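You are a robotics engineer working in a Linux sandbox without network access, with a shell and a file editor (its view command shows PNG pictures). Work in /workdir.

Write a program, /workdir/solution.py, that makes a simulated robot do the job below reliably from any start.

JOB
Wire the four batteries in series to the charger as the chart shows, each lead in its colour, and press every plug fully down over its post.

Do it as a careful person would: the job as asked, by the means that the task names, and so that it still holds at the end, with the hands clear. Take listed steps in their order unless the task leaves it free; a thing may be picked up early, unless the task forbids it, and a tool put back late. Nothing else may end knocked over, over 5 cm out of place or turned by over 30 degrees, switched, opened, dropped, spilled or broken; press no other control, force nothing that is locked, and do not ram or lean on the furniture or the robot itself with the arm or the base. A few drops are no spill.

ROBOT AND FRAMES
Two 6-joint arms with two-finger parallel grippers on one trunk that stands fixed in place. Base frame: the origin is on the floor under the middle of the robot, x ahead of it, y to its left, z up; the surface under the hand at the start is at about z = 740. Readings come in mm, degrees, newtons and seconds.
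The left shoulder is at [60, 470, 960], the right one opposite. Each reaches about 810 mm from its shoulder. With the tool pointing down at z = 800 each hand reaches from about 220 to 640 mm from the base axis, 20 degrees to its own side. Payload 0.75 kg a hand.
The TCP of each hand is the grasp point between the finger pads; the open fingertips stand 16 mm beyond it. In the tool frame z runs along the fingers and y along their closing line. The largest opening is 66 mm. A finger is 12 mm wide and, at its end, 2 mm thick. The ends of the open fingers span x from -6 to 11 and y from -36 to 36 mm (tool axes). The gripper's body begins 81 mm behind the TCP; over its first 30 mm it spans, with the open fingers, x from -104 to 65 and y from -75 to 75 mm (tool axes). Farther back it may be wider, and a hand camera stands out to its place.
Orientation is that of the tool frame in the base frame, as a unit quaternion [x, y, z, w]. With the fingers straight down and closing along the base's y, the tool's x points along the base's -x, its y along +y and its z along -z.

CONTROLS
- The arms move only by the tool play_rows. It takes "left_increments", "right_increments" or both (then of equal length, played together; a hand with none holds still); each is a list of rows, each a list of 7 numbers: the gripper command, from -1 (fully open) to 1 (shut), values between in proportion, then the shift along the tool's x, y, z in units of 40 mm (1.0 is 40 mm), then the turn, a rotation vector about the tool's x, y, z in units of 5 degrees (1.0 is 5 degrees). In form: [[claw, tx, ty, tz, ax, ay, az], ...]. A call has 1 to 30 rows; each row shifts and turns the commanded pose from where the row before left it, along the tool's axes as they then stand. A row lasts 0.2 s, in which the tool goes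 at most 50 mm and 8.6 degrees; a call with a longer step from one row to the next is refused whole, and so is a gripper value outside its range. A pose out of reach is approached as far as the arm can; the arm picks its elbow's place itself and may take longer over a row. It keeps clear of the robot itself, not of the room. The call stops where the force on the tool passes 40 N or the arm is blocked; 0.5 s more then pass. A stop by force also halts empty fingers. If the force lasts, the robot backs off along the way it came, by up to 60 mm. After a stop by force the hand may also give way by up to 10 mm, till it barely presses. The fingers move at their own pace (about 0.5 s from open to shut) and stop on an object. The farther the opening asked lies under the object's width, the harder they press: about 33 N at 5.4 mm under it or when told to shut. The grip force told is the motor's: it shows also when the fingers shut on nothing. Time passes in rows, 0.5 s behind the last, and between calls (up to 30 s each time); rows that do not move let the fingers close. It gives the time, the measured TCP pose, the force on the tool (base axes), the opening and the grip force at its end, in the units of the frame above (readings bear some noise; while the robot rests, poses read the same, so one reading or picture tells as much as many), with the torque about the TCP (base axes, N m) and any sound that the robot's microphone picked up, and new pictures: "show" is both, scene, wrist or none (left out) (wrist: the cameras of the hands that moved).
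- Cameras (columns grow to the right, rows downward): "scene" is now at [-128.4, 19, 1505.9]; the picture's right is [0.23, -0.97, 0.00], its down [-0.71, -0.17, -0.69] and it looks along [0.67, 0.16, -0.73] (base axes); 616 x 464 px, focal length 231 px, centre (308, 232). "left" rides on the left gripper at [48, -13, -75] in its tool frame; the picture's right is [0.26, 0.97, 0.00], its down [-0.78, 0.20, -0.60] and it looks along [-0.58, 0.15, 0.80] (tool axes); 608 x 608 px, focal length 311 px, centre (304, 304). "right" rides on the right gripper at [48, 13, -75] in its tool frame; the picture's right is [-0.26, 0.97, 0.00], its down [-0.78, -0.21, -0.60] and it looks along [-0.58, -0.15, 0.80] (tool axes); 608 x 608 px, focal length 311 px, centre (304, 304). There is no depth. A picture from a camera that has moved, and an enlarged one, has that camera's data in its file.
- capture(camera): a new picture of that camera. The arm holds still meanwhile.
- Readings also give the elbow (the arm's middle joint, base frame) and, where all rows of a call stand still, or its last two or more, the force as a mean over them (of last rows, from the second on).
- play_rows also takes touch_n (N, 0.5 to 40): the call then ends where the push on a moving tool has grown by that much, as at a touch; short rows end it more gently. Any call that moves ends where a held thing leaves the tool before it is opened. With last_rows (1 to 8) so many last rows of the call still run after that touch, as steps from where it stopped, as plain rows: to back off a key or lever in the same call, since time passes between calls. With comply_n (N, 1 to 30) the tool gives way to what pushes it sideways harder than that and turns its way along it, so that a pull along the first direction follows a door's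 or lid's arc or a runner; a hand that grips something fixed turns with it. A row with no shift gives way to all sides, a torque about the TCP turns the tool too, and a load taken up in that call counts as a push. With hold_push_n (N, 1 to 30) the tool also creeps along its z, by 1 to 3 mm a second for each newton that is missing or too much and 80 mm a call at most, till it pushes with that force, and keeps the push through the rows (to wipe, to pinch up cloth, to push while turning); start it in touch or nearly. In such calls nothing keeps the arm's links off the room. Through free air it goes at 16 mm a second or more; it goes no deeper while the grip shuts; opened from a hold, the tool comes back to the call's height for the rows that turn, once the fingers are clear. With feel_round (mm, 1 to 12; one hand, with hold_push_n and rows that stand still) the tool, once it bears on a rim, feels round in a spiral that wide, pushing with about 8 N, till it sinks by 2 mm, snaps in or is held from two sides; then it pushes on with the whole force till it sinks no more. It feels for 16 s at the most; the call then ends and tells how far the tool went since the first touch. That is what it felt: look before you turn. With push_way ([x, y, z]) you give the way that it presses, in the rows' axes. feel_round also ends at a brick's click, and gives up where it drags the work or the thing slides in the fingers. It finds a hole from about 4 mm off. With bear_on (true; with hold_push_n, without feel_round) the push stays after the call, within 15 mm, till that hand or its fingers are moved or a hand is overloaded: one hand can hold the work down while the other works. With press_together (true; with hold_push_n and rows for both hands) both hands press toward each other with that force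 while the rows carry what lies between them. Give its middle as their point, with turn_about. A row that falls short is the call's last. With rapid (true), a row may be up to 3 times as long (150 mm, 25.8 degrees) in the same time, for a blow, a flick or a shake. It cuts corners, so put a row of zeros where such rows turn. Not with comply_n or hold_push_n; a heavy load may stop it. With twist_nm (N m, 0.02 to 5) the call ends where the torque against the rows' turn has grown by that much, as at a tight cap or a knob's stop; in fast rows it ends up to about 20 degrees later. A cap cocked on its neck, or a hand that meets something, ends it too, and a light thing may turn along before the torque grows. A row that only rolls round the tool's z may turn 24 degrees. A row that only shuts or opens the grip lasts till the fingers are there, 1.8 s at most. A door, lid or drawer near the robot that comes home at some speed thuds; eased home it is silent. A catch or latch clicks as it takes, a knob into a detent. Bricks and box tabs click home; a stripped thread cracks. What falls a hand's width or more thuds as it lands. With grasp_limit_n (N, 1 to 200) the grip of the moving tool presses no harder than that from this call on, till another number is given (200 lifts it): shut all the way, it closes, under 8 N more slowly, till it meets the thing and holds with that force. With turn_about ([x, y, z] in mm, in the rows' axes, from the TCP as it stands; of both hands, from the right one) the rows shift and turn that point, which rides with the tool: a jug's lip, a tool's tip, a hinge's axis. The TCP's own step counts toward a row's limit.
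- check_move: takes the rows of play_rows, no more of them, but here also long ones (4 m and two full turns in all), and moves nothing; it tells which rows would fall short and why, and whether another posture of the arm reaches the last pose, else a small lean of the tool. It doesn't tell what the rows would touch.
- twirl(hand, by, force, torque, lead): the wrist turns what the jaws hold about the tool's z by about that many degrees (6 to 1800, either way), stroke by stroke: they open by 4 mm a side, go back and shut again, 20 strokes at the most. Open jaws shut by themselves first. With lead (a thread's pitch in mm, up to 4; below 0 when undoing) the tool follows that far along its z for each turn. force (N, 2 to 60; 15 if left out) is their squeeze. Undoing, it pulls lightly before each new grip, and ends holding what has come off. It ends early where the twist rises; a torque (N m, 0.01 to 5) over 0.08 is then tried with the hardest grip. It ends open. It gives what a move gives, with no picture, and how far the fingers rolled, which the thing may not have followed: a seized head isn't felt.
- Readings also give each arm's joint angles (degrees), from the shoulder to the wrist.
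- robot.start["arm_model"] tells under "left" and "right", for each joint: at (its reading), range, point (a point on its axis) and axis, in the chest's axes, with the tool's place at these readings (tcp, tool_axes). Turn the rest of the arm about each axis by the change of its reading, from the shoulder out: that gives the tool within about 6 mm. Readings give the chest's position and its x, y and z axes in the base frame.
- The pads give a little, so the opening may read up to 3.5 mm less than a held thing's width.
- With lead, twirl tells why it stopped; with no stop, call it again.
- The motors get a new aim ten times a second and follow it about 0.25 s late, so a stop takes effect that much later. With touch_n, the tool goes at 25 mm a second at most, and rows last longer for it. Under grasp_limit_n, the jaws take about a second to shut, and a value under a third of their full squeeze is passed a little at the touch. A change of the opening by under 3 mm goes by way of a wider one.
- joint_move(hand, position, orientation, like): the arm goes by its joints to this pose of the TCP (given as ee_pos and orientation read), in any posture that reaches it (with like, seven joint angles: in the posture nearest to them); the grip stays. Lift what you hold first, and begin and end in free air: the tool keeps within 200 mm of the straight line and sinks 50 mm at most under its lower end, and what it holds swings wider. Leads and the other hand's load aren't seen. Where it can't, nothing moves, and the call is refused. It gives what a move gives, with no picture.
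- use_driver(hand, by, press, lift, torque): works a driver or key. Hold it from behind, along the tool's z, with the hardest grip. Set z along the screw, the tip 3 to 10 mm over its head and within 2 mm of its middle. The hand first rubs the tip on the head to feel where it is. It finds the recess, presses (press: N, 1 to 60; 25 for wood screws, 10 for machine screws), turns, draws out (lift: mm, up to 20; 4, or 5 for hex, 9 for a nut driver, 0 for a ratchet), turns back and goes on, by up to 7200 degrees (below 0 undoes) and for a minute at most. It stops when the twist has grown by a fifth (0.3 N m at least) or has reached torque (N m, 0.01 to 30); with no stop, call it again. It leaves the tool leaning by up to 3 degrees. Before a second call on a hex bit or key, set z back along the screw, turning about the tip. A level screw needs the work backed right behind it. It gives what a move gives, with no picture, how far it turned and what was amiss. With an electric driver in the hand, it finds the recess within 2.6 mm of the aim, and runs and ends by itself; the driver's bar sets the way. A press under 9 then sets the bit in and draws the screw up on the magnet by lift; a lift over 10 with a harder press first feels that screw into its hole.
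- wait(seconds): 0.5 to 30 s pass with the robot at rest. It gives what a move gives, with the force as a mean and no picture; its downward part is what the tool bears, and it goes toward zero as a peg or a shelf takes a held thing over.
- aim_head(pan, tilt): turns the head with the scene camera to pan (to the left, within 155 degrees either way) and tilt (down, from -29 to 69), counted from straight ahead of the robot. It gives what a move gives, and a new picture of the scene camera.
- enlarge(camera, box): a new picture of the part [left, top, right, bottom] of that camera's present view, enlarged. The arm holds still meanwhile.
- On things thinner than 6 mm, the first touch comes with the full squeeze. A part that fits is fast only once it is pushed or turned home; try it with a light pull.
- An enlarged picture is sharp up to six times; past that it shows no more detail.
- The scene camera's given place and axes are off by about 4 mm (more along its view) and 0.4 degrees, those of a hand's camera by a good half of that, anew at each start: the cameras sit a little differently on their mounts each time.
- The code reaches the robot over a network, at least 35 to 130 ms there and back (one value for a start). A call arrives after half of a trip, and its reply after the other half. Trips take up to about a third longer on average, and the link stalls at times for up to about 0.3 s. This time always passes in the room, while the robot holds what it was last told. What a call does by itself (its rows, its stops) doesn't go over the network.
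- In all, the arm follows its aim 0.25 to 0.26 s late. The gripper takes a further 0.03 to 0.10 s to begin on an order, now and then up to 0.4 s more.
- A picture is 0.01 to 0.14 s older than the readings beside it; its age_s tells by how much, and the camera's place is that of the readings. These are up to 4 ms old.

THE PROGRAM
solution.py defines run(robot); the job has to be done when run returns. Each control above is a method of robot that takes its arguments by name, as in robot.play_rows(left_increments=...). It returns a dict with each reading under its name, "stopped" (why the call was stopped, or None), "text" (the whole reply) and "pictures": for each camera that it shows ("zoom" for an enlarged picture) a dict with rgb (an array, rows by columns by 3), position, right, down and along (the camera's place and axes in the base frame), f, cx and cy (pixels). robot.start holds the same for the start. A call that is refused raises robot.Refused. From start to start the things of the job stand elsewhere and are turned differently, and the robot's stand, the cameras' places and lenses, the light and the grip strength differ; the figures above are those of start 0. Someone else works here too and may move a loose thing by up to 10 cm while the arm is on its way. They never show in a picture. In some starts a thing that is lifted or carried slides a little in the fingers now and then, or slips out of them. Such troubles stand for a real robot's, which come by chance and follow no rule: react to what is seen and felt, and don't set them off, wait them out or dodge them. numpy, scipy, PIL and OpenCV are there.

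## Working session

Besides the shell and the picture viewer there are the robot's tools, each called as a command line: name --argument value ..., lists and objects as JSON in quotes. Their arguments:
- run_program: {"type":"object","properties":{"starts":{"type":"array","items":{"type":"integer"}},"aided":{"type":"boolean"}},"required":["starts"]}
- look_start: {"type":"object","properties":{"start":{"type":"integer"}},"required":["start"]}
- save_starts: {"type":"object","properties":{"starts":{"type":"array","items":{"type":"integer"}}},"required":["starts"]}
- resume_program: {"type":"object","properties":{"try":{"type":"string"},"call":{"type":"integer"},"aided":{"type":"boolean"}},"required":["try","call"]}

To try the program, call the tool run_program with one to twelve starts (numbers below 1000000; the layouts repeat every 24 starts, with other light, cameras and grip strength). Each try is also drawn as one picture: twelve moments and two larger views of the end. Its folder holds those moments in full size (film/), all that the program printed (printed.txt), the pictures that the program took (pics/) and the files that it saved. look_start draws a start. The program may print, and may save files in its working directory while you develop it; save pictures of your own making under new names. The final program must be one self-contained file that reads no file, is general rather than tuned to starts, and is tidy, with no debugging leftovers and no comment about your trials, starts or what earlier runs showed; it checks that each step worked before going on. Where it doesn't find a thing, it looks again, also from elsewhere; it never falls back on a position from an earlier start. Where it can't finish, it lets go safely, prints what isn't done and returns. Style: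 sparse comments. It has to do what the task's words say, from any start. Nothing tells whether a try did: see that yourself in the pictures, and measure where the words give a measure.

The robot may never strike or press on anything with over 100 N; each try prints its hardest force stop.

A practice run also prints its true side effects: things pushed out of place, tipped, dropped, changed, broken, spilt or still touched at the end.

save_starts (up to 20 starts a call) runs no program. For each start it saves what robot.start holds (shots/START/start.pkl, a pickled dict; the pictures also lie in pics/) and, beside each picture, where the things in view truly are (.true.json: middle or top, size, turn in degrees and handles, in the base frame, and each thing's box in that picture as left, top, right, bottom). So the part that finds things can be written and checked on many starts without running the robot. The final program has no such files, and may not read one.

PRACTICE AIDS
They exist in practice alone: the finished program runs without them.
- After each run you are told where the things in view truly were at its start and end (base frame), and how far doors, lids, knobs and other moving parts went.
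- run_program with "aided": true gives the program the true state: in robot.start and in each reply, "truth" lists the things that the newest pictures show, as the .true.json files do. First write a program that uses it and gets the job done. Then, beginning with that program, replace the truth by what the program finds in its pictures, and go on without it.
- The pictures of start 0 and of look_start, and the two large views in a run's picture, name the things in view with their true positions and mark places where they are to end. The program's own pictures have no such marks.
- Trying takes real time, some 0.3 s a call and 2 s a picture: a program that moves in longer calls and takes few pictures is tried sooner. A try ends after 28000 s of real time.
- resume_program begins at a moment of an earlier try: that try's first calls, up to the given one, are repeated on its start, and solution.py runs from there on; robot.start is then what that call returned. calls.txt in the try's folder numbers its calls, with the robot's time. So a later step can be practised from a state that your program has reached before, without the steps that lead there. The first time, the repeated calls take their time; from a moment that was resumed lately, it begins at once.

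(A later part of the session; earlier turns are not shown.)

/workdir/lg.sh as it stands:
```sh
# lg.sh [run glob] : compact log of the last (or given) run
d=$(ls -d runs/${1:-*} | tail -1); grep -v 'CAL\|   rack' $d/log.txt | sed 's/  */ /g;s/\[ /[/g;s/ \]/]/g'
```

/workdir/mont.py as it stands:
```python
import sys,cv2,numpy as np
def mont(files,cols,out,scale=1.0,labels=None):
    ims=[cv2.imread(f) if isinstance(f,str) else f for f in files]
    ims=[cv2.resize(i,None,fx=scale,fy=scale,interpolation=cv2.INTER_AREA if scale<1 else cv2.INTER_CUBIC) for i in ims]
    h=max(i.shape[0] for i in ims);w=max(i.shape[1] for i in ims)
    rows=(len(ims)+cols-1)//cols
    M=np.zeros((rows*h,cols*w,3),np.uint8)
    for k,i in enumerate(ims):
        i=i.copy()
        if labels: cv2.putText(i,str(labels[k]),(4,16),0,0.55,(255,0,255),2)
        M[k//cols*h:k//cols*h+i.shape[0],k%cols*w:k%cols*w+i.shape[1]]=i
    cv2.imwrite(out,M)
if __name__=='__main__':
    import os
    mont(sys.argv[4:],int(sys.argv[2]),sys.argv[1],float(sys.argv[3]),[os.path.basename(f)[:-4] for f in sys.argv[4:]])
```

run_program --starts '[2003,2007,2012,2018,2022,2023]'

```text
start 2003: the program ran to its end; ended at 712 s after 341 calls; force stops 0; side effects: none; picture: runs/049_start2003/film.png
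truly, at the start (base frame, mm): red lead middle [411.0, 253.0, 746.0]; red plug middle [369.0, 350.0, 755.0], turned -69.0 degrees; red plug middle [444.0, 153.0, 755.0], turned 111.0 degrees; yellow lead middle [338.0, 185.0, 746.0]; yellow plug middle [362.0, 287.0, 755.0], turned -101.0 degrees; yellow plug middle [321.0, 80.0, 755.0], turned 79.0 degrees; yellow lead middle [390.0, -14.0, 746.0]; yellow plug middle [385.0, 91.0, 755.0], turned -89.0 degrees; yellow plug middle [387.0, -120.0, 755.0], turned 91.0 degrees; yellow lead middle [348.0, -76.0, 746.0]; yellow plug middle [347.0, 29.0, 755.0], turned -87.0 degrees; yellow plug middle [359.0, -181.0, 755.0], turned 93.0 degrees; black lead middle [450.0, -319.0, 746.0]; black plug middle [444.0, -214.0, 755.0], turned -89.0 degrees; black plug middle [447.0, -424.0, 755.0], turned 91.0 degrees
truly, at the end (base frame, mm): red lead middle [540.0, 191.0, 842.0]; red plug middle [554.0, 229.0, 850.0], turned 109.0 degrees; red plug middle [593.0, 132.0, 850.0], turned -168.0 degrees; yellow lead middle [510.0, 70.0, 844.0]; yellow plug middle [593.0, 36.0, 850.0], turned -157.0 degrees; yellow plug middle [508.0, 132.0, 850.0], turned -177.0 degrees; yellow lead middle [543.0, -26.0, 844.0]; yellow plug middle [512.0, 33.0, 850.0], turned -105.0 degrees; yellow plug middle [593.0, -59.0, 850.0], turned -161.0 degrees; yellow lead middle [518.0, -124.0, 839.0]; yellow plug middle [593.0, -151.0, 850.0], turned 165.0 degrees; yellow plug middle [513.0, -62.0, 850.0], turned -90.0 degrees; black lead middle [518.0, -204.0, 820.0]; black plug middle [552.0, -242.0, 850.0], turned 140.0 degrees; black plug middle [512.0, -157.0, 850.0], turned -105.0 degrees
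All plugs are down on their posts.

start 2007: the program ran to its end; ended at 799 s after 385 calls; force stops 0; side effects: none; picture: runs/049_start2007/film.png
truly, at the start (base frame, mm): red lead middle [370.0, 270.0, 746.0]; red plug middle [356.0, 374.0, 755.0], turned -85.0 degrees; red plug middle [375.0, 164.0, 755.0], turned 95.0 degrees; yellow lead middle [317.0, 134.0, 746.0]; yellow plug middle [317.0, 240.0, 755.0], turned -88.0 degrees; yellow plug middle [325.0, 29.0, 755.0], turned 92.0 degrees; yellow lead middle [446.0, -5.0, 746.0]; yellow plug middle [433.0, 100.0, 755.0], turned -85.0 degrees; yellow plug middle [450.0, -110.0, 755.0], turned 95.0 degrees; yellow lead middle [386.0, -219.0, 746.0]; yellow plug middle [374.0, -114.0, 755.0], turned -81.0 degrees; yellow plug middle [408.0, -323.0, 755.0], turned 99.0 degrees; black lead middle [440.0, -309.0, 746.0]; black plug middle [453.0, -204.0, 755.0], turned -99.0 degrees; black plug middle [418.0, -412.0, 755.0], turned 81.0 degrees
truly, at the end (base frame, mm): red lead middle [519.0, 172.0, 842.0]; red plug middle [551.0, 225.0, 850.0], turned 178.0 degrees; red plug middle [592.0, 132.0, 850.0], turned -178.0 degrees; yellow lead middle [509.0, 68.0, 846.0]; yellow plug middle [593.0, 36.0, 850.0], turned -156.0 degrees; yellow plug middle [509.0, 132.0, 850.0], turned -167.0 degrees; yellow lead middle [545.0, -13.0, 845.0]; yellow plug middle [512.0, 33.0, 850.0], turned -101.0 degrees; yellow plug middle [593.0, -56.0, 850.0], turned 155.0 degrees; yellow lead middle [531.0, -147.0, 856.0]; yellow plug middle [594.0, -156.0, 850.0], turned -135.0 degrees; yellow plug middle [512.0, -62.0, 850.0], turned -102.0 degrees; black lead middle [535.0, -199.0,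 848.0]; black plug middle [512.0, -148.0, 850.0], turned 102.0 degrees; black plug middle [556.0, -249.0, 851.0], turned -73.0 degrees
Starting the step anew: the right arm stopped: stopped in row 13 (right hand): the held thing left the tool; the commanded pose is now the measured one
All plugs are down on their posts.

start 2012: the program ran to its end; ended at 698 s after 358 calls; force stops 0; side effects: none; picture: runs/049_start2012/film.png
truly, at the start (base frame, mm): red lead middle [471.0, 289.0, 746.0]; red plug middle [503.0, 389.0, 755.0], turned -111.0 degrees; red plug middle [428.0, 192.0, 755.0], turned 69.0 degrees; yellow lead middle [312.0, 70.0, 746.0]; yellow plug middle [324.0, 175.0, 755.0], turned -94.0 degrees; yellow plug middle [309.0, -35.0, 755.0], turned 86.0 degrees; yellow lead middle [412.0, -26.0, 746.0]; yellow plug middle [391.0, 78.0, 755.0], turned -81.0 degrees; yellow plug middle [424.0, -130.0, 755.0], turned 99.0 degrees; yellow lead middle [366.0, -111.0, 746.0]; yellow plug middle [360.0, -6.0, 755.0], turned -84.0 degrees; yellow plug middle [383.0, -215.0, 755.0], turned 96.0 degrees; black lead middle [495.0, -349.0, 746.0]; black plug middle [442.0, -258.0, 755.0], turned -63.0 degrees; black plug middle [540.0, -445.0, 755.0], turned 118.0 degrees
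truly, at the end (base frame, mm): red lead middle [519.0, 177.0, 847.0]; red plug middle [550.0, 225.0, 850.0], turned 177.0 degrees; red plug middle [593.0, 133.0, 850.0], turned 170.0 degrees; yellow lead middle [504.0, 73.0, 842.0]; yellow plug middle [509.0, 132.0, 850.0], turned -170.0 degrees; yellow plug middle [593.0, 38.0, 850.0], turned 175.0 degrees; yellow lead middle [541.0, -17.0, 845.0]; yellow plug middle [512.0, 33.0, 850.0], turned -103.0 degrees; yellow plug middle [593.0, -56.0, 850.0], turned 164.0 degrees; yellow lead middle [532.0, -147.0, 849.0]; yellow plug middle [594.0, -156.0, 850.0], turned -131.0 degrees; yellow plug middle [512.0, -62.0, 850.0], turned -103.0 degrees; black lead middle [530.0, -205.0, 820.0]; black plug middle [551.0, -242.0, 850.0], turned 142.0 degrees; black plug middle [514.0, -157.0, 850.0], turned -81.0 degrees
All plugs are down on their posts.

start 2018: the program ran to its end; ended at 659 s after 330 calls; force stops 0; side effects: none; picture: runs/049_start2018/film.png
truly, at the start (base frame, mm): red lead middle [447.0, 259.0, 746.0]; red plug middle [448.0, 365.0, 755.0], turned -93.0 degrees; red plug middle [437.0, 154.0, 755.0], turned 87.0 degrees; yellow lead middle [318.0, 140.0, 746.0]; yellow plug middle [334.0, 244.0, 755.0], turned -96.0 degrees; yellow plug middle [310.0, 35.0, 755.0], turned 84.0 degrees; yellow lead middle [419.0, 45.0, 746.0]; yellow plug middle [392.0, 147.0, 755.0], turned -77.0 degrees; yellow plug middle [438.0, -59.0, 755.0], turned 103.0 degrees; yellow lead middle [370.0, -77.0, 746.0]; yellow plug middle [376.0, 28.0, 755.0], turned -91.0 degrees; yellow plug middle [374.0, -183.0, 755.0], turned 89.0 degrees; black lead middle [449.0, -339.0, 746.0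]; black plug middle [384.0, -256.0, 755.0], turned -55.0 degrees; black plug middle [506.0, -428.0, 755.0], turned 125.0 degrees
truly, at the end (base frame, mm): red lead middle [518.0, 177.0, 846.0]; red plug middle [550.0, 225.0, 850.0], turned 180.0 degrees; red plug middle [593.0, 134.0, 850.0], turned 164.0 degrees; yellow lead middle [505.0, 74.0, 844.0]; yellow plug middle [508.0, 132.0, 850.0], turned -173.0 degrees; yellow plug middle [592.0, 38.0, 850.0], turned 179.0 degrees; yellow lead middle [548.0, -13.0, 845.0]; yellow plug middle [513.0, 33.0, 850.0], turned -96.0 degrees; yellow plug middle [593.0, -55.0, 850.0], turned 155.0 degrees; yellow lead middle [532.0, -150.0, 844.0]; yellow plug middle [594.0, -156.0, 850.0], turned -130.0 degrees; yellow plug middle [512.0, -62.0, 850.0], turned -102.0 degrees; black plug middle [513.0, -157.0, 850.0], turned -92.0 degrees; black plug middle [551.0, -243.0, 850.0], turned 161.0 degrees
All plugs are down on their posts.

start 2022: the program ran to its end; ended at 810 s after 391 calls; force stops 0; side effects: none; picture: runs/049_start2022/film.png
truly, at the start (base frame, mm): red lead middle [369.0, 193.0, 746.0]; red plug middle [347.0, 296.0, 755.0], turned -81.0 degrees; red plug middle [381.0, 88.0, 755.0], turned 99.0 degrees; yellow lead middle [369.0, 134.0, 746.0]; yellow plug middle [396.0, 236.0, 755.0], turned -103.0 degrees; yellow plug middle [352.0, 30.0, 755.0], turned 78.0 degrees; yellow lead middle [422.0, 17.0, 746.0]; yellow plug middle [433.0, 122.0, 755.0], turned -98.0 degrees; yellow plug middle [403.0, -87.0, 755.0], turned 82.0 degrees; yellow lead middle [331.0, -193.0, 746.0]; yellow plug middle [343.0, -88.0, 755.0], turned -94.0 degrees; yellow plug middle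 [329.0, -298.0, 755.0], turned 86.0 degrees; black lead middle [444.0, -307.0, 746.0]; black plug middle [420.0, -204.0, 755.0], turned -79.0 degrees; black plug middle [459.0, -411.0, 755.0], turned 101.0 degrees
truly, at the end (base frame, mm): red lead middle [520.0, 180.0, 839.0]; red plug middle [593.0, 135.0, 850.0], turned 153.0 degrees; red plug middle [550.0, 225.0, 850.0], turned 180.0 degrees; yellow lead middle [514.0, 64.0, 855.0]; yellow plug middle [593.0, 36.0, 850.0], turned -153.0 degrees; yellow plug middle [509.0, 132.0, 850.0], turned -165.0 degrees; yellow lead middle [539.0, -22.0, 844.0]; yellow plug middle [512.0, 33.0, 850.0], turned -107.0 degrees; yellow plug middle [593.0, -58.0, 850.0], turned -174.0 degrees; yellow lead middle [542.0, -129.0, 843.0]; yellow plug middle [593.0, -155.0, 850.0], turned -144.0 degrees; yellow plug middle [512.0, -62.0, 850.0], turned -102.0 degrees; black lead middle [521.0, -184.0, 840.0]; black plug middle [510.0, -155.0, 852.0], turned -123.0 degrees; black plug middle [552.0, -242.0, 850.0], turned 138.0 degrees
Starting the step anew: the right arm stopped: stopped in row 9 (right hand): the held thing left the tool; the commanded pose is now the measured one
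Starting the step anew: lost sight of the black plug
Starting the step anew: lost sight of the black plug
Starting the step anew: lost sight of the black plug
All plugs are down on their posts.

start 2023: the program ran to its end; ended at 872 s after 409 calls; force stops 0; side effects: none; picture: runs/049_start2023/film.png
truly, at the start (base frame, mm): red lead middle [400.0, 215.0, 746.0]; red plug middle [412.0, 320.0, 755.0], turned -99.0 degrees; red plug middle [379.0, 111.0, 755.0], turned 81.0 degrees; yellow lead middle [349.0, 117.0, 746.0]; yellow plug middle [380.0, 218.0, 755.0], turned -105.0 degrees; yellow plug middle [326.0, 14.0, 755.0], turned 75.0 degrees; yellow lead middle [434.0, -4.0, 746.0]; yellow plug middle [435.0, 102.0, 755.0], turned -93.0 degrees; yellow plug middle [425.0, -109.0, 755.0], turned 87.0 degrees; yellow lead middle [377.0, -99.0, 746.0]; yellow plug middle [410.0, 1.0, 755.0], turned -106.0 degrees; yellow plug middle [353.0, -202.0, 755.0], turned 74.0 degrees; black lead middle [359.0, -166.0, 746.0]; black plug middle [332.0, -64.0, 755.0], turned -78.0 degrees; black plug middle [376.0, -271.0, 755.0], turned 102.0 degrees
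truly, at the end (base frame, mm): red lead middle [518.0, 176.0, 847.0]; red plug middle [550.0, 225.0, 850.0], turned -180.0 degrees; red plug middle [593.0, 133.0, 850.0], turned 170.0 degrees; yellow lead middle [549.0, -33.0, 844.0]; yellow plug middle [593.0, -58.0, 850.0], turned -180.0 degrees; yellow plug middle [513.0, 33.0, 850.0], turned -84.0 degrees; yellow lead middle [526.0, -133.0, 853.0]; yellow plug middle [593.0, -150.0, 850.0], turned 142.0 degrees; yellow plug middle [512.0, -62.0, 850.0], turned -101.0 degrees; yellow lead middle [505.0, 75.0, 840.0]; yellow plug middle [509.0, 132.0, 850.0], turned -174.0 degrees; yellow plug middle [593.0, 38.0, 850.0], turned 175.0 degrees; black lead middle [548.0, -211.0, 843.0]; black plug middle [515.0, -156.0, 850.0], turned -61.0 degrees; black plug middle [551.0, -242.0, 850.0], turned 142.0 degrees
Starting the step anew: the plug slipped out of the fingers
All plugs are down on their posts.
```

```bash
cd /workdir; sh lg.sh 049_start2022 | grep -v 'tips' | cut -c1-210 | head -150; ls runs/049_start2022
```

```text
 6 survey r[335 303]0.79/2~0.9 r[372 87]0.78/2~0.9 y[342 29]0.79/1~1.0 y[423 130]0.79/3~0.9 y[386 244]0.79/2~1.0 y[335 -80]0.79/1~0.9 y[322 -299]0.78/2~0.9 y[394 -88]0.77/2~0.9 b[453 -411]0.80/4~0.8 b[411 -196]
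 6 route room 67 n 37
 6 PLAN right black p[453.5 -411. 755.7] tilt 4 boot 98/-2 -> charger - boot 130 lay 175 cost 4.4 grip az -10 tilt 30 [-5. 42. 102. 44. 42. -128.]
 7 inspect 0.74 p[453.6 -418. 749.8] tilt 1 boot 97/-1 off [0.1 -7. -5.8]
 8 near 28 82/103 p[453.5 -411. 755.3] tilt 2 boot 96/-2 miss [-9.7 1.5 -23.7] F [-6. 0.7 3.3] 
 9 near 0 76/119 p[453.5 -411. 755.3] tilt 1 boot 96/-1 miss [-1.3 0.8 1.8] F [1.7 -0.7 3.5] 
 10 width 20.7
 11 held [3.6 -0.1 7.5] [-25.7 -0.5 -51.2] 0.83 
 11 adapt 0 0.0
 13 held [3.8 0. 7.2] [-24.6 -0. -51.7] 0.85 
 13 foot [-16.6 15.1 37.2] lean [1.2 -2.] F [-12.3 -4.3 -0.2]
 14 held [4.2 0. 6.7] [-23.1 0.2 -52.4] 0.66 
 14 foot [-2.5 0.3 31.] lean [0.2 -1.] F [-13.6 -3.3 -0.6]
 15 held [4.6 0.4 6.1] [-19.2 -0.9 -54.] 0.44 
 15 foot [1.9 -0.4 24.4] lean [-0.4 -0.3] F [-7.8 -2.7 0.9]
 16 held [5.4 0.3 5.] [-15.7 2.5 -55.] 0.38 
 16 foot [-0.3 -0.6 16.2] lean [0.2 0.2] F [-4.2 -1.6 1.5]
 17 held [4.7 0.2 6.2] [-20.1 1. -53.7] 0.45 
 17 foot [-0.2 -0.1 9.7] lean [0.2 0.2] F [0.9 -0.5 6.2]
 18 sink 2 [0.2 -0.1 5.7] [10.5 3.2 10.9]
 19 sink 4 [0.1 -0.2 5.1] [-5. -1.3 11.9]
 20 sink 6 [0.1 -0.1 4.9] [-2.1 -0.7 12.]
 21 sink 8 [0.6 -0.3 4.2] [4.6 1.2 19.3]
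 22 sink 10 [0.5 -0.3 3.8] [1.4 0.8 19.2]
 26 posted charger - [0. 0. 0.] lean [0. 0.] 23/58 core 1.00
 28 sink 5 [1.1 -0.8 3.1] [13.2 3.7 6.3]
 29 sink 12 [1.1 -0.7 -0.] [-2. -0.1 17.3]
 30 sink 20 [1.7 -0.3 -0.4] [0.5 1.5 24.8]
 31 press [1. -0.2 0.2] F [-2.1 0.4 24.2]
 38 proud charger - -1.4 [-0.6 0.1 -0.9] [18. 35.] core 1.00
 38 survey r[372 87]0.79/2~0.9 r[335 304]0.79/2~0.9 y[342 29]0.80/1~1.0 y[386 244]0.79/2~1.0 y[423 130]0.79/3~0.9 y[335 -80]0.79/1~0.9 y[322 -299]0.78/2~0.9 y[394 -88]0.77/2~0.9 b[390 -224]0.73/90~0.9
 38 FREE charger - D 160 az 174 p[389.5 -224.3 751.] tilt 90 boot 43/27 top rel -42 share 0.73 link 0.91
 38 route room 52 n 28
 38 PLAN right black p[389.5 -224.3 751.] tilt 90 boot 43/27 -> 4 - boot -50 cost 4.3 grip az 120 tilt 50 [58. 53. 88. -46. 60. -45.]
 40 inspect 0.77 p[389.4 -224.7 753.1] tilt 90 boot 40/20 off [-0.2 -0.5 2.1]
 40 route room 53 n 32
 41 near 28 79/104 p[389.5 -224.3 751.] tilt 89 boot 40/18 miss [8.3 0.4 -26.5] F [-0.8 0.1 2.6] 
 42 near 0 92/132 p[389.5 -224.3 751.] tilt 89 boot 40/17 miss [1.4 -2.3 -1.5] F [-3.7 -6.4 3.6] 
 43 width 20.3
 44 held [7.8 -0.2 19.8] [-43.3 -0.4 -37.5] 0.74 
 44 adapt 0 0.3
 45 RETRY the right arm stopped: stopped in row 9 (right hand): the held thing left the tool; the commanded pose is now the measured one
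 52 proud charger - -1.4 [-0.6 0.1 -0.9] [18. 35.] core 1.00
 52 survey r[372 87]0.79/2~0.9 r[335 303]0.78/2~0.9 y[342 29]0.79/1~1.0 y[423 130]0.79/3~0.9 y[386 244]0.79/2~1.0 y[335 -80]0.79/2~0.9 y[322 -299]0.78/2~0.9 y[394 -88]0.77/2~0.9 b[390 -143]0.63/90~0.9
 52 FREE charger - D 186 az 148 p[390.1 -142.6 751.] tilt 90 boot -5/15 top rel -64 share 0.63 link 0.91
 52 route room 22 n 34
 52 PLAN right black p[390.1 -142.6 751.] tilt 90 boot -5/15 -> 4 - boot -110 cost 8.5 grip az 110 tilt 60 [52. 74. 39. -15. 93. -31.]
 53 inspect 0.42 p[399.8 -145.3 747.9] tilt 90 boot -5/45 off [9.7 -2.7 -3.1]
 53 route room 21 n 32
 54 RETRY lost sight of the black plug
 60 proud charger - -1.4 [-0.6 0.1 -0.9] [17.9 35.] core 1.00
 60 survey r[372 87]0.79/2~0.9 r[335 304]0.78/2~0.9 y[342 29]0.79/1~1.0 y[423 130]0.79/3~0.9 y[386 244]0.79/2~1.0 y[335 -80]0.78/2~0.9 y[322 -299]0.78/2~0.9 y[394 -88]0.77/2~0.9 b[390 -143]0.63/90~0.9
 60 FREE charger - D 186 az 148 p[390.1 -142.6 751.] tilt 90 boot -5/15 top rel -64 share 0.63 link 0.91
 60 route room 39 n 34
 60 PLAN right black p[390.1 -142.6 751.] tilt 90 boot -5/15 -> 4 - boot -100 cost 8.6 grip az 100 tilt 65 [54. 66. 54. -20. 78. -23.]
 61 inspect 0.42 p[400.7 -144.3 750.2] tilt 90 boot -5/45 off [10.6 -1.7 -0.8]
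 61 route room 22 n 32
 62 RETRY lost sight of the black plug
 68 proud charger - -1.4 [-0.6 0.1 -0.9] [18. 35.] core 1.00
 68 survey r[372 87]0.79/2~0.9 r[335 304]0.78/2~0.9 y[342 29]0.79/1~1.0 y[423 130]0.79/3~0.9 y[386 244]0.79/2~1.0 y[335 -80]0.78/2~0.9 y[322 -299]0.78/2~0.9 y[394 -88]0.77/2~0.9 b[390 -143]0.63/90~0.9
 68 FREE charger - D 186 az 148 p[390.1 -142.6 751.] tilt 90 boot -5/15 top rel -64 share 0.63 link 0.91
 68 route room 39 n 34
 68 PLAN right black p[390.1 -142.6 751.] tilt 90 boot -5/15 -> 4 - boot -100 cost 8.6 grip az 100 tilt 65 [54. 66. 54. -20. 78. -23.]
 69 inspect 0.41 p[400.9 -144.9 749.4] tilt 90 boot -5/44 off [10.8 -2.3 -1.6]
 69 second 11.8 stand 13.7
 69 route room 7 n 20
 70 RETRY lost sight of the black plug
 76 proud charger - -1.4 [-0.6 0.1 -0.9] [17.9 35.] core 1.00
 76 survey r[372 87]0.79/2~0.9 r[335 304]0.78/2~0.9 y[423 130]0.80/3~0.9 y[342 29]0.79/1~1.0 y[386 244]0.79/2~1.0 y[335 -80]0.79/2~0.9 y[322 -299]0.78/2~0.9 y[394 -88]0.77/2~0.9 b[390 -143]0.63/90~0.9
 76 FREE charger - D 186 az 148 p[390.1 -142.6 751.] tilt 90 boot -5/15 top rel -64 share 0.63 link 0.91
 76 route room 39 n 34
 76 PLAN right black p[390.1 -142.6 751.] tilt 90 boot -5/15 -> 4 - boot -100 cost 8.6 grip az 100 tilt 65 [54. 66. 54. -20. 78. -23.]
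 77 inspect 0.64 p[387.5 -143. 750.] tilt 90 boot -5/15 off [-2.6 -0.4 -1.]
 78 near 28 71/108 p[390.1 -142.6 751.] tilt 88 boot -6/16 miss [5. -1.2 -26.5] F [1.9 1.6 3.2] 
 79 near 0 91/140 p[390.1 -142.6 751.] tilt 91 boot -5/15 miss [1.8 0.4 1.7] F [1.2 1.6 4.5] 
 80 width 20.5
 81 held [9.2 -0.3 12.9] [-52.8 1.7 -22.2] 0.74 
 81 adapt 0 0.0
 83 held [9.4 -0.3 12.9] [-53. 2.1 -21.6] 0.69 
 83 foot [-1.8 -5.5 72.4] lean [0.1 0.2] F [5.3 8.1 -4.3]
 84 held [9.7 -0.3 12.8] [-53.8 0.6 -19.8] 0.62 TURNED 23
 84 foot [0.5 1.8 33.6] lean [1.8 -1.2] F [-3.8 -5.5 2.8]
 84 adapt -24 2.4
 85 held [9.6 -0.5 12.8] [-53.5 0.3 -20.6] 0.59 
 85 foot [1.6 0.8 26.2] lean [-0. -0.4] F [0.1 1.6 3.1]
 86 held [10.7 -0.4 9.8] [-51.8 1.7 -24.5] 0.49 
 86 foot [-2. 0.1 18.9] lean [0.2 0.4] F [0.7 0.2 3.5]
 87 held [10.7 -0.4 9.3] [-51. 1.6 -26.2] 0.43 
 87 foot [-0.9 0.4 8.9] lean [-0.4 0.5] F [-7.1 -7.2 7.1]
 88 sink 2 [-0.6 0.4 6.3] [-5.1 -1.3 9.3]
 89 sink 4 [-0.6 0.4 3.4] [-7. -4.9 13.1]
 90 sink 6 [-0.4 -0. 2.2] [-7.6 -7. 14.2]
 91 sink 8 [-0.4 0.1 2.] [-7.8 -5.7 18.]
 92 sink 10 [-0.4 0. 1.9] [-8.4 -6.7 20.8]
 96 posted 4 - [0.2 0.2 2.8] lean [-4.2 1.5] 83/119 core 1.00
 98 sink 5 [-0.4 1.1 3.6] [-1.8 0. 8.4]
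 99 sink 12 [-0.3 2.1 2.3] [-2.4 -1.5 17.]
 100 sink 20 [-2.1 3.5 0.8] [-3. -1.9 26.5]
 101 press [-2.5 3.3 1.6] F [-1.9 -1.1 27.]
 107 proud charger - -1.4 [-0.6 0.1 -0.9] [17.9 35.] core 1.00
 107 proud 4 - 1.0 [0.8 0.2 0.4] [18.8 40.] core 1.00
 107 survey r[335 304]0.79/2~0.9 r[372 87]0.78/2~0.9 y[342 29]0.80/1~1.0 y[423 130]0.79/3~0.9 y[386 244]0.79/2~1.0 y[335 -80]0.79/1~0.9 y[322 -299]0.78/2~0.9 y[394 -88]0.77/2~0.9
 107 PLAN right black p[506. -148. 850.] tilt 0 boot -131/0 -> 4 - boot -131 cost 0.0 grip az 180 tilt 30 [33. 40. 82. 14. 28. -26.]
 110 posted 4 - [0.1 1. 1.3] lean [-1.2 5.5] 52/64 core 1.00
 112 sink 5 [-0. 0.7 3.1] [-4.2 -2.6 12.7]
 113 sink 12 [-0.2 0.6 1.7] [-6.2 -3.8 18.9]
 114 sink 20 [-1.4 1.2 0.9] [4.8 3.9 30.2]
 115 press [-2. 1. 1.2] F [4.2 3.3 30.9]
 121 proud charger - -1.4 [-0.6 0.1 -0.9] [18. 35.] core 1.00
 121 proud 4 - -0.1 [0.2 0.5 -0.2] [17.6 40.] core 1.00
 121 survey r[372 87]0.79/2~0.9 r[335 304]0.78/2~0.9 y[423 130]0.80/3~0.9 y[342 29]0.79/1~1.0 y[386 244]0.79/2~1.0 y[335 -80]0.78/1~0.9 y[322 -299]0.78/2~0.9 y[394 -88]0.77/2~0.9
 121 route room 61 n 65
 121 PLAN right yellow p[322.2 -299.3 755.3] tilt 2 boot 84/-1 -> 3 - boot -100 lay -145 cost 5.1 grip az 180 tilt 25 [45. 41. 105. -23. 55. 158.]
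 123 inspect 0.78 p[324.6 -298.6 752.8] tilt 0 boot 85/0 off [2.4 0.6 -2.5]
 124 near 28 83/99 p[322.2 -299.3 755.1] tilt 1 boot 85/1 miss [-4.8 -0.8 -27.2] F [1.2 1.3 3.2] 
 125 near 0 88/116 p[322.2 -299.3 755.1] tilt 1 boot 89/1 miss [2. 0.9 -0.6] F [0.8 1.2 3.2] 
 126 width 21.0
 127 held [0. 0.1 8.7] [-20.2 0.4 -53.6] 0.77 
 127 adapt 0 0.0
 130 held [0.5 0.2 8.1] [-19.4 0.2 -53.9] 0.76 
 130 foot [-2.5 -20.5 34.7] lean [0.2 -0.8] F [-10.2 -9.1 -2.2]
 131 held [0.4 0.3 8.2] [-19.2 1.1 -54.] 0.77 
 131 foot [-0.5 -1.9 28.3] lean [-0.6 0.2] F [-10.9 -9.5 -0.7]
 132 held [0.3 0.2 8.3] [-19.4 0.3 -53.9] 0.77 
 132 foot [1.4 0.5 24.9] lean [0.6 -0.1] F [-10.6 -9.1 -1.]
 133 held [0.6 0.2 7.9] [-19.4 0.3 -53.9] 0.71 
 133 foot [-0.7 -1. 12.1] lean [0.3 0.3] F [13.7 11.5 -1.1]
 134 held [0.6 0.2 7.7] [-19.3 0.4 -54.] 0.71 
 134 foot [-0.2 -0.5 7.3] lean [-0.2 0.1] F [-3.6 -2.7 4.5]
 135 sink 2 [0. -0.3 6.6] [-9.6 -9.4 8.9]
 136 sink 4 [0.3 -0. 4.9] [3.5 1.5 15.1]
 137 sink 6 [-0.1 -0.2 4.2] [2.9 1.6 17.4]
 138 sink 8 [0.1 -0.2 4.] [-0.1 -2.2 16.7]
 139 sink 10 [-0.3 -0.4 3.9] [7. 3.5 15.6]
 144 posted 3 - [-0. 0.4 4.1] lean [1.5 3.4] 85/101 core 1.00
 146 sink 5 [0.5 -0.8 5.4] [11.8 9.7 5.3]
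 147 sink 12 [-0.7 -2.6 1.6] [0.3 -1.3 7.]
 148 sink 20 [0.2 -1.7 0.3] [-12.8 -11.3 27.1]
 149 press [-0.2 -1.7 -0.2] F [-13. -10.6 27.4]
 155 proud charger - -1.4 [-0.6 0.1 -0.9] [17.9 35.] core 1.00
 155 proud 4 - -0.1 [0.2 0.5 -0.2] [17.5 40.] core 1.00
 155 proud 3 - -1.2 [-0.6 -0. -0.7] [32.8 41.] core 1.00
 155 survey r[372 87]0.79/2~0.9 r[335 304]0.79/2~0.9 y[342 29]0.79/1~1.0 y[423 130]0.79/3~0.9 y[386 244]0.79/2~1.0 y[394 -88]0.77/2~0.9 y[385 -161]0.60/90~1.0
 155 FREE 3 - D 162 az -138 p[384.7 -161. 751.] tilt 90 boot -8/18 top rel 40 share 0.60 link 0.97
 155 route room 52 n 41
 155 PLAN right yellow p[384.7 -161. 751.] tilt 90 boot -8/18 -> 4 + boot -160 cost 4.9 grip az -110 tilt 50 [28. 45. 109. 84. 31. 49.]
 156 inspect 0.67 p[386.9 -158.6 752.] tilt 90 boot -8/28 off [2.3 2.5 1.]
 156 route room 52 n 41
 157 near 28 76/105 p[384.7 -161. 751.] tilt 89 boot -7/26 miss [7. -3. -24.2] F [-5. -2.7 4.2] 
 158 near 0 98/135 p[384.7 -161. 751.] tilt 90 boot -8/21 miss [-0.9 0.7 0.7] F [-5.1 -3.3 4.4] 
calls.txt
ck_0006_plan.pkl
ck_0013_mount.pkl
ck_0033_step.pkl
ck_0038_plan.pkl
ck_0049_step.pkl
ck_0052_plan.pkl
ck_0057_step.pkl
ck_0060_plan.pkl
ck_0065_step.pkl
ck_0068_plan.pkl
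ck_0073_step.pkl
ck_0076_plan.pkl
ck_0083_mount.pkl
ck_0103_step.pkl
ck_0107_plan.pkl
ck_0117_step.pkl
ck_0121_plan.pkl
ck_0130_mount.pkl
ck_0151_step.pkl
ck_0155_plan.pkl
ck_0162_mount.pkl
ck_0181_step.pkl
ck_0186_plan.pkl
ck_0193_mount.pkl
ck_0211_step.pkl
ck_0215_plan.pkl
ck_0223_mount.pkl
ck_0243_step.pkl
ck_0247_plan.pkl
ck_0256_mount.pkl
ck_0273_step.pkl
ck_0277_plan.pkl
ck_0285_mount.pkl
ck_0312_step.pkl
ck_0316_plan.pkl
ck_0324_mount.pkl
ck_0345_step.pkl
ck_0349_plan.pkl
ck_0357_mount.pkl
ck_0386_step.pkl
film
film.png
log.txt
pics
printed.txt
solution.py
```

View /workdir/runs/049_start2022/film.png

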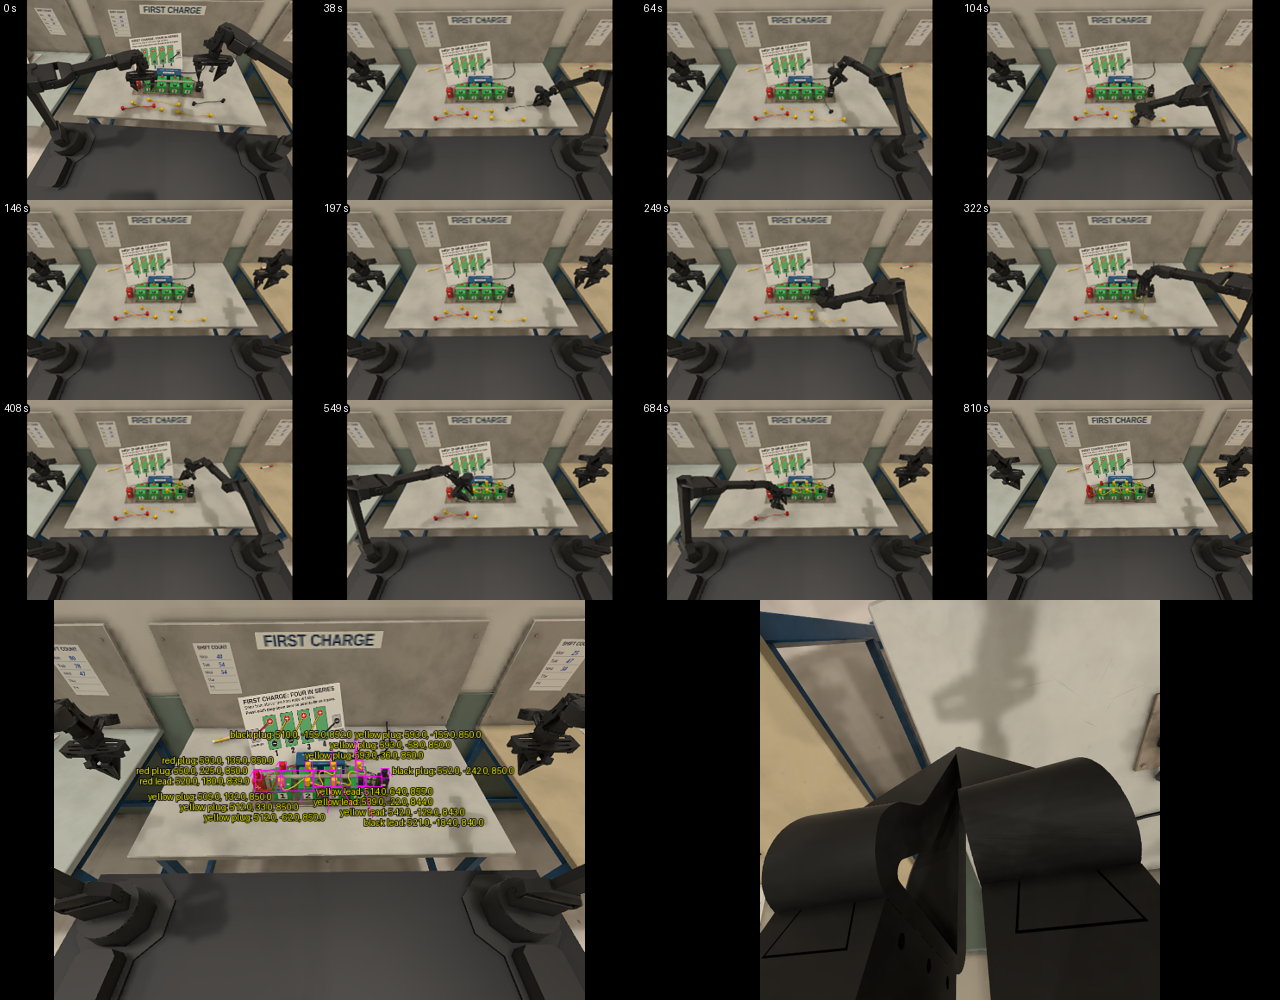

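```bash
cd /workdir && cat sv.py; ls runs/049_start2022/pics | grep png | sed -n '60,110p' | tr '\n' ' '; sed -n '94,125p' runs/049_start2022/calls.txt | cut -c1-120; grep 'proud 4 -' runs/049_start2022/log.txt
```

```text
# sv.py run [indices]: montage of the survey pictures
import sys,glob,cv2,numpy as np
from mont import mont
d=sorted(glob.glob('runs/'+sys.argv[1]+'*'))[-1]
z=sorted(glob.glob(d+'/pics/*_zoom.png'))
ims=[np.hstack([cv2.imread(f) for f in z[i:i+3]]) for i in range(0,len(z)-2,3)]
calls=[l.split()[0] for l in open(d+'/log.txt') if ' survey' in l] if glob.glob(d+'/log.txt') else range(len(ims))
idx=[int(x) for x in sys.argv[2].split(',')] if len(sys.argv)>2 else range(len(ims))
w=ims[0].shape[1]
print(len(ims),ims[0].shape,list(enumerate(calls)))
cols=int(sys.argv[3]) if len(sys.argv)>3 else 2
mont([ims[i][:,int(w*.2):int(w*.8)] for i in idx],cols,'viz/a.png',1500/cols/(w*.6),['%d:%s'%(i,calls[i]) for i in idx])
140_right.png 145_zoom.png 146_zoom.png 147_zoom.png 149_right.png 151_right.png 152_right.png 154_right.png 158_right.png 159_right.png 160_right.png 161_right.png 162_right.png 173_right.png 178_right.png 182_zoom.png 183_zoom.png 184_zoom.png 185_right.png 187_right.png 188_right.png 190_right.png 192_right.png 193_right.png 195_right.png 196_right.png 197_right.png 205_right.png 210_right.png 216_zoom.png 217_zoom.png 218_zoom.png 219_left.png 221_left.png 222_left.png 224_left.png 226_left.png 227_left.png 228_left.png 229_left.png 230_left.png 238_left.png 243_left.png 247_zoom.png 248_zoom.png 249_zoom.png 250_right.png 252_right.png 253_right.png 254_right.png 256_right.png 94 241.9 s play_rows
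95 243.3 s play_rows
96 244.8 s play_rows
97 246.3 s play_rows
98 247.5 s play_rows
99 248.6 s play_rows
100 249.8 s play_rows
101 250.6 s play_rows
102 251.7 s play_rows
103 252.9 s play_rows
104 259.6 s play_rows
105 259.7 s enlarge
106 259.7 s enlarge
107 259.8 s enlarge
108 269.1 s play_rows
109 271.0 s play_rows
110 272.5 s play_rows
111 274.2 s play_rows
112 275.4 s play_rows
113 276.6 s play_rows
114 277.6 s play_rows
115 278.3 s play_rows
116 279.5 s play_rows
117 280.7 s play_rows
118 285.1 s play_rows
119 285.2 s enlarge
120 285.2 s enlarge
121 285.3 s enlarge
122 299.6 s play_rows
123 301.3 s play_rows
124 303.4 s play_rows
125 304.8 s play_rows
 107    proud 4 - 1.0 [0.8 0.2 0.4] [18.8 40. ] core 1.00
 121    proud 4 - -0.1 [ 0.2  0.5 -0.2] [17.6 40. ] core 1.00
 155    proud 4 - -0.1 [ 0.2  0.5 -0.2] [17.5 40. ] core 1.00
 186    proud 4 - -0.1 [ 0.2  0.5 -0.2] [17.6 40. ] core 1.00
 215    proud 4 - -0.1 [ 0.2  0.5 -0.2] [17.5 40. ] core 1.00
 247    proud 4 - -0.1 [ 0.2  0.5 -0.2] [17.6 40. ] core 1.00
 277    proud 4 - -0.1 [ 0.2  0.5 -0.2] [17.5 40. ] core 1.00
 316    proud 4 - -0.1 [ 0.2  0.5 -0.2] [17.6 40. ] core 1.00
 349    proud 4 - -0.1 [ 0.2  0.5 -0.2] [17.5 40. ] core 1.00
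 391    proud 4 - -0.1 [ 0.2  0.5 -0.2] [17.6 40. ] core 1.00
```

```bash
cd /workdir && ls runs/049_start2022/pics | grep png | head -60 | tr '\n' ' '; P=runs/049_start2022/pics; cat mont.py | head -20
```

```text
000_left.png 000_right.png 000_scene.png 004_scene.png 005_zoom.png 006_zoom.png 007_zoom.png 008_right.png 010_right.png 011_right.png 014_right.png 017_right.png 018_right.png 019_right.png 021_right.png 022_right.png 033_right.png 039_right.png 046_zoom.png 047_zoom.png 048_zoom.png 051_right.png 052_right.png 053_right.png 056_right.png 064_zoom.png 065_zoom.png 066_zoom.png 067_right.png 069_right.png 074_zoom.png 075_zoom.png 076_zoom.png 077_right.png 079_right.png 084_zoom.png 085_zoom.png 086_zoom.png 087_right.png 089_right.png 094_zoom.png 095_zoom.png 096_zoom.png 097_right.png 099_right.png 100_right.png 102_right.png 105_right.png 106_right.png 107_right.png 108_right.png 109_right.png 119_right.png 125_right.png 129_zoom.png 130_zoom.png 131_zoom.png 132_right.png 135_right.png 140_right.png import sys,cv2,numpy as np
def mont(files,cols,out,scale=1.0,labels=None):
    ims=[cv2.imread(f) if isinstance(f,str) else f for f in files]
    ims=[cv2.resize(i,None,fx=scale,fy=scale,interpolation=cv2.INTER_AREA if scale<1 else cv2.INTER_CUBIC) for i in ims]
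    h=max(i.shape[0] for i in ims);w=max(i.shape[1] for i in ims)
    rows=(len(ims)+cols-1)//cols
    M=np.zeros((rows*h,cols*w,3),np.uint8)
    for k,i in enumerate(ims):
        i=i.copy()
        if labels: cv2.putText(i,str(labels[k]),(4,16),0,0.55,(255,0,255),2)
        M[k//cols*h:k//cols*h+i.shape[0],k%cols*w:k%cols*w+i.shape[1]]=i
    cv2.imwrite(out,M)
if __name__=='__main__':
    import os
    mont(sys.argv[4:],int(sys.argv[2]),sys.argv[1],float(sys.argv[3]),[os.path.basename(f)[:-4] for f in sys.argv[4:]])
```

```bash
cd /workdir && python3 - <<'E'
import cv2,numpy as np,glob
from mont import mont
P='runs/049_start2022/pics/'
def g(f): return (255*(cv2.imread(P+f)/255.)**0.6).astype(np.uint8)
z=sorted(glob.glob(P+'*zoom.png'))[-3:]
Z=np.hstack([cv2.imread(f) for f in z]); print(Z.shape)
Z=(255*(Z/255.)**0.6).astype(np.uint8)
cv2.imwrite('viz/b.png',cv2.resize(Z[0:330,1000:1450],None,fx=2.5,fy=2.5,interpolation=cv2.INTER_CUBIC))
mont([g(f) for f in ('119_right.png','125_right.png','132_right.png','135_right.png','140_right.png','173_right.png')],3,'viz/a.png',0.85)
E
```

```text
(464, 1848, 3)
```

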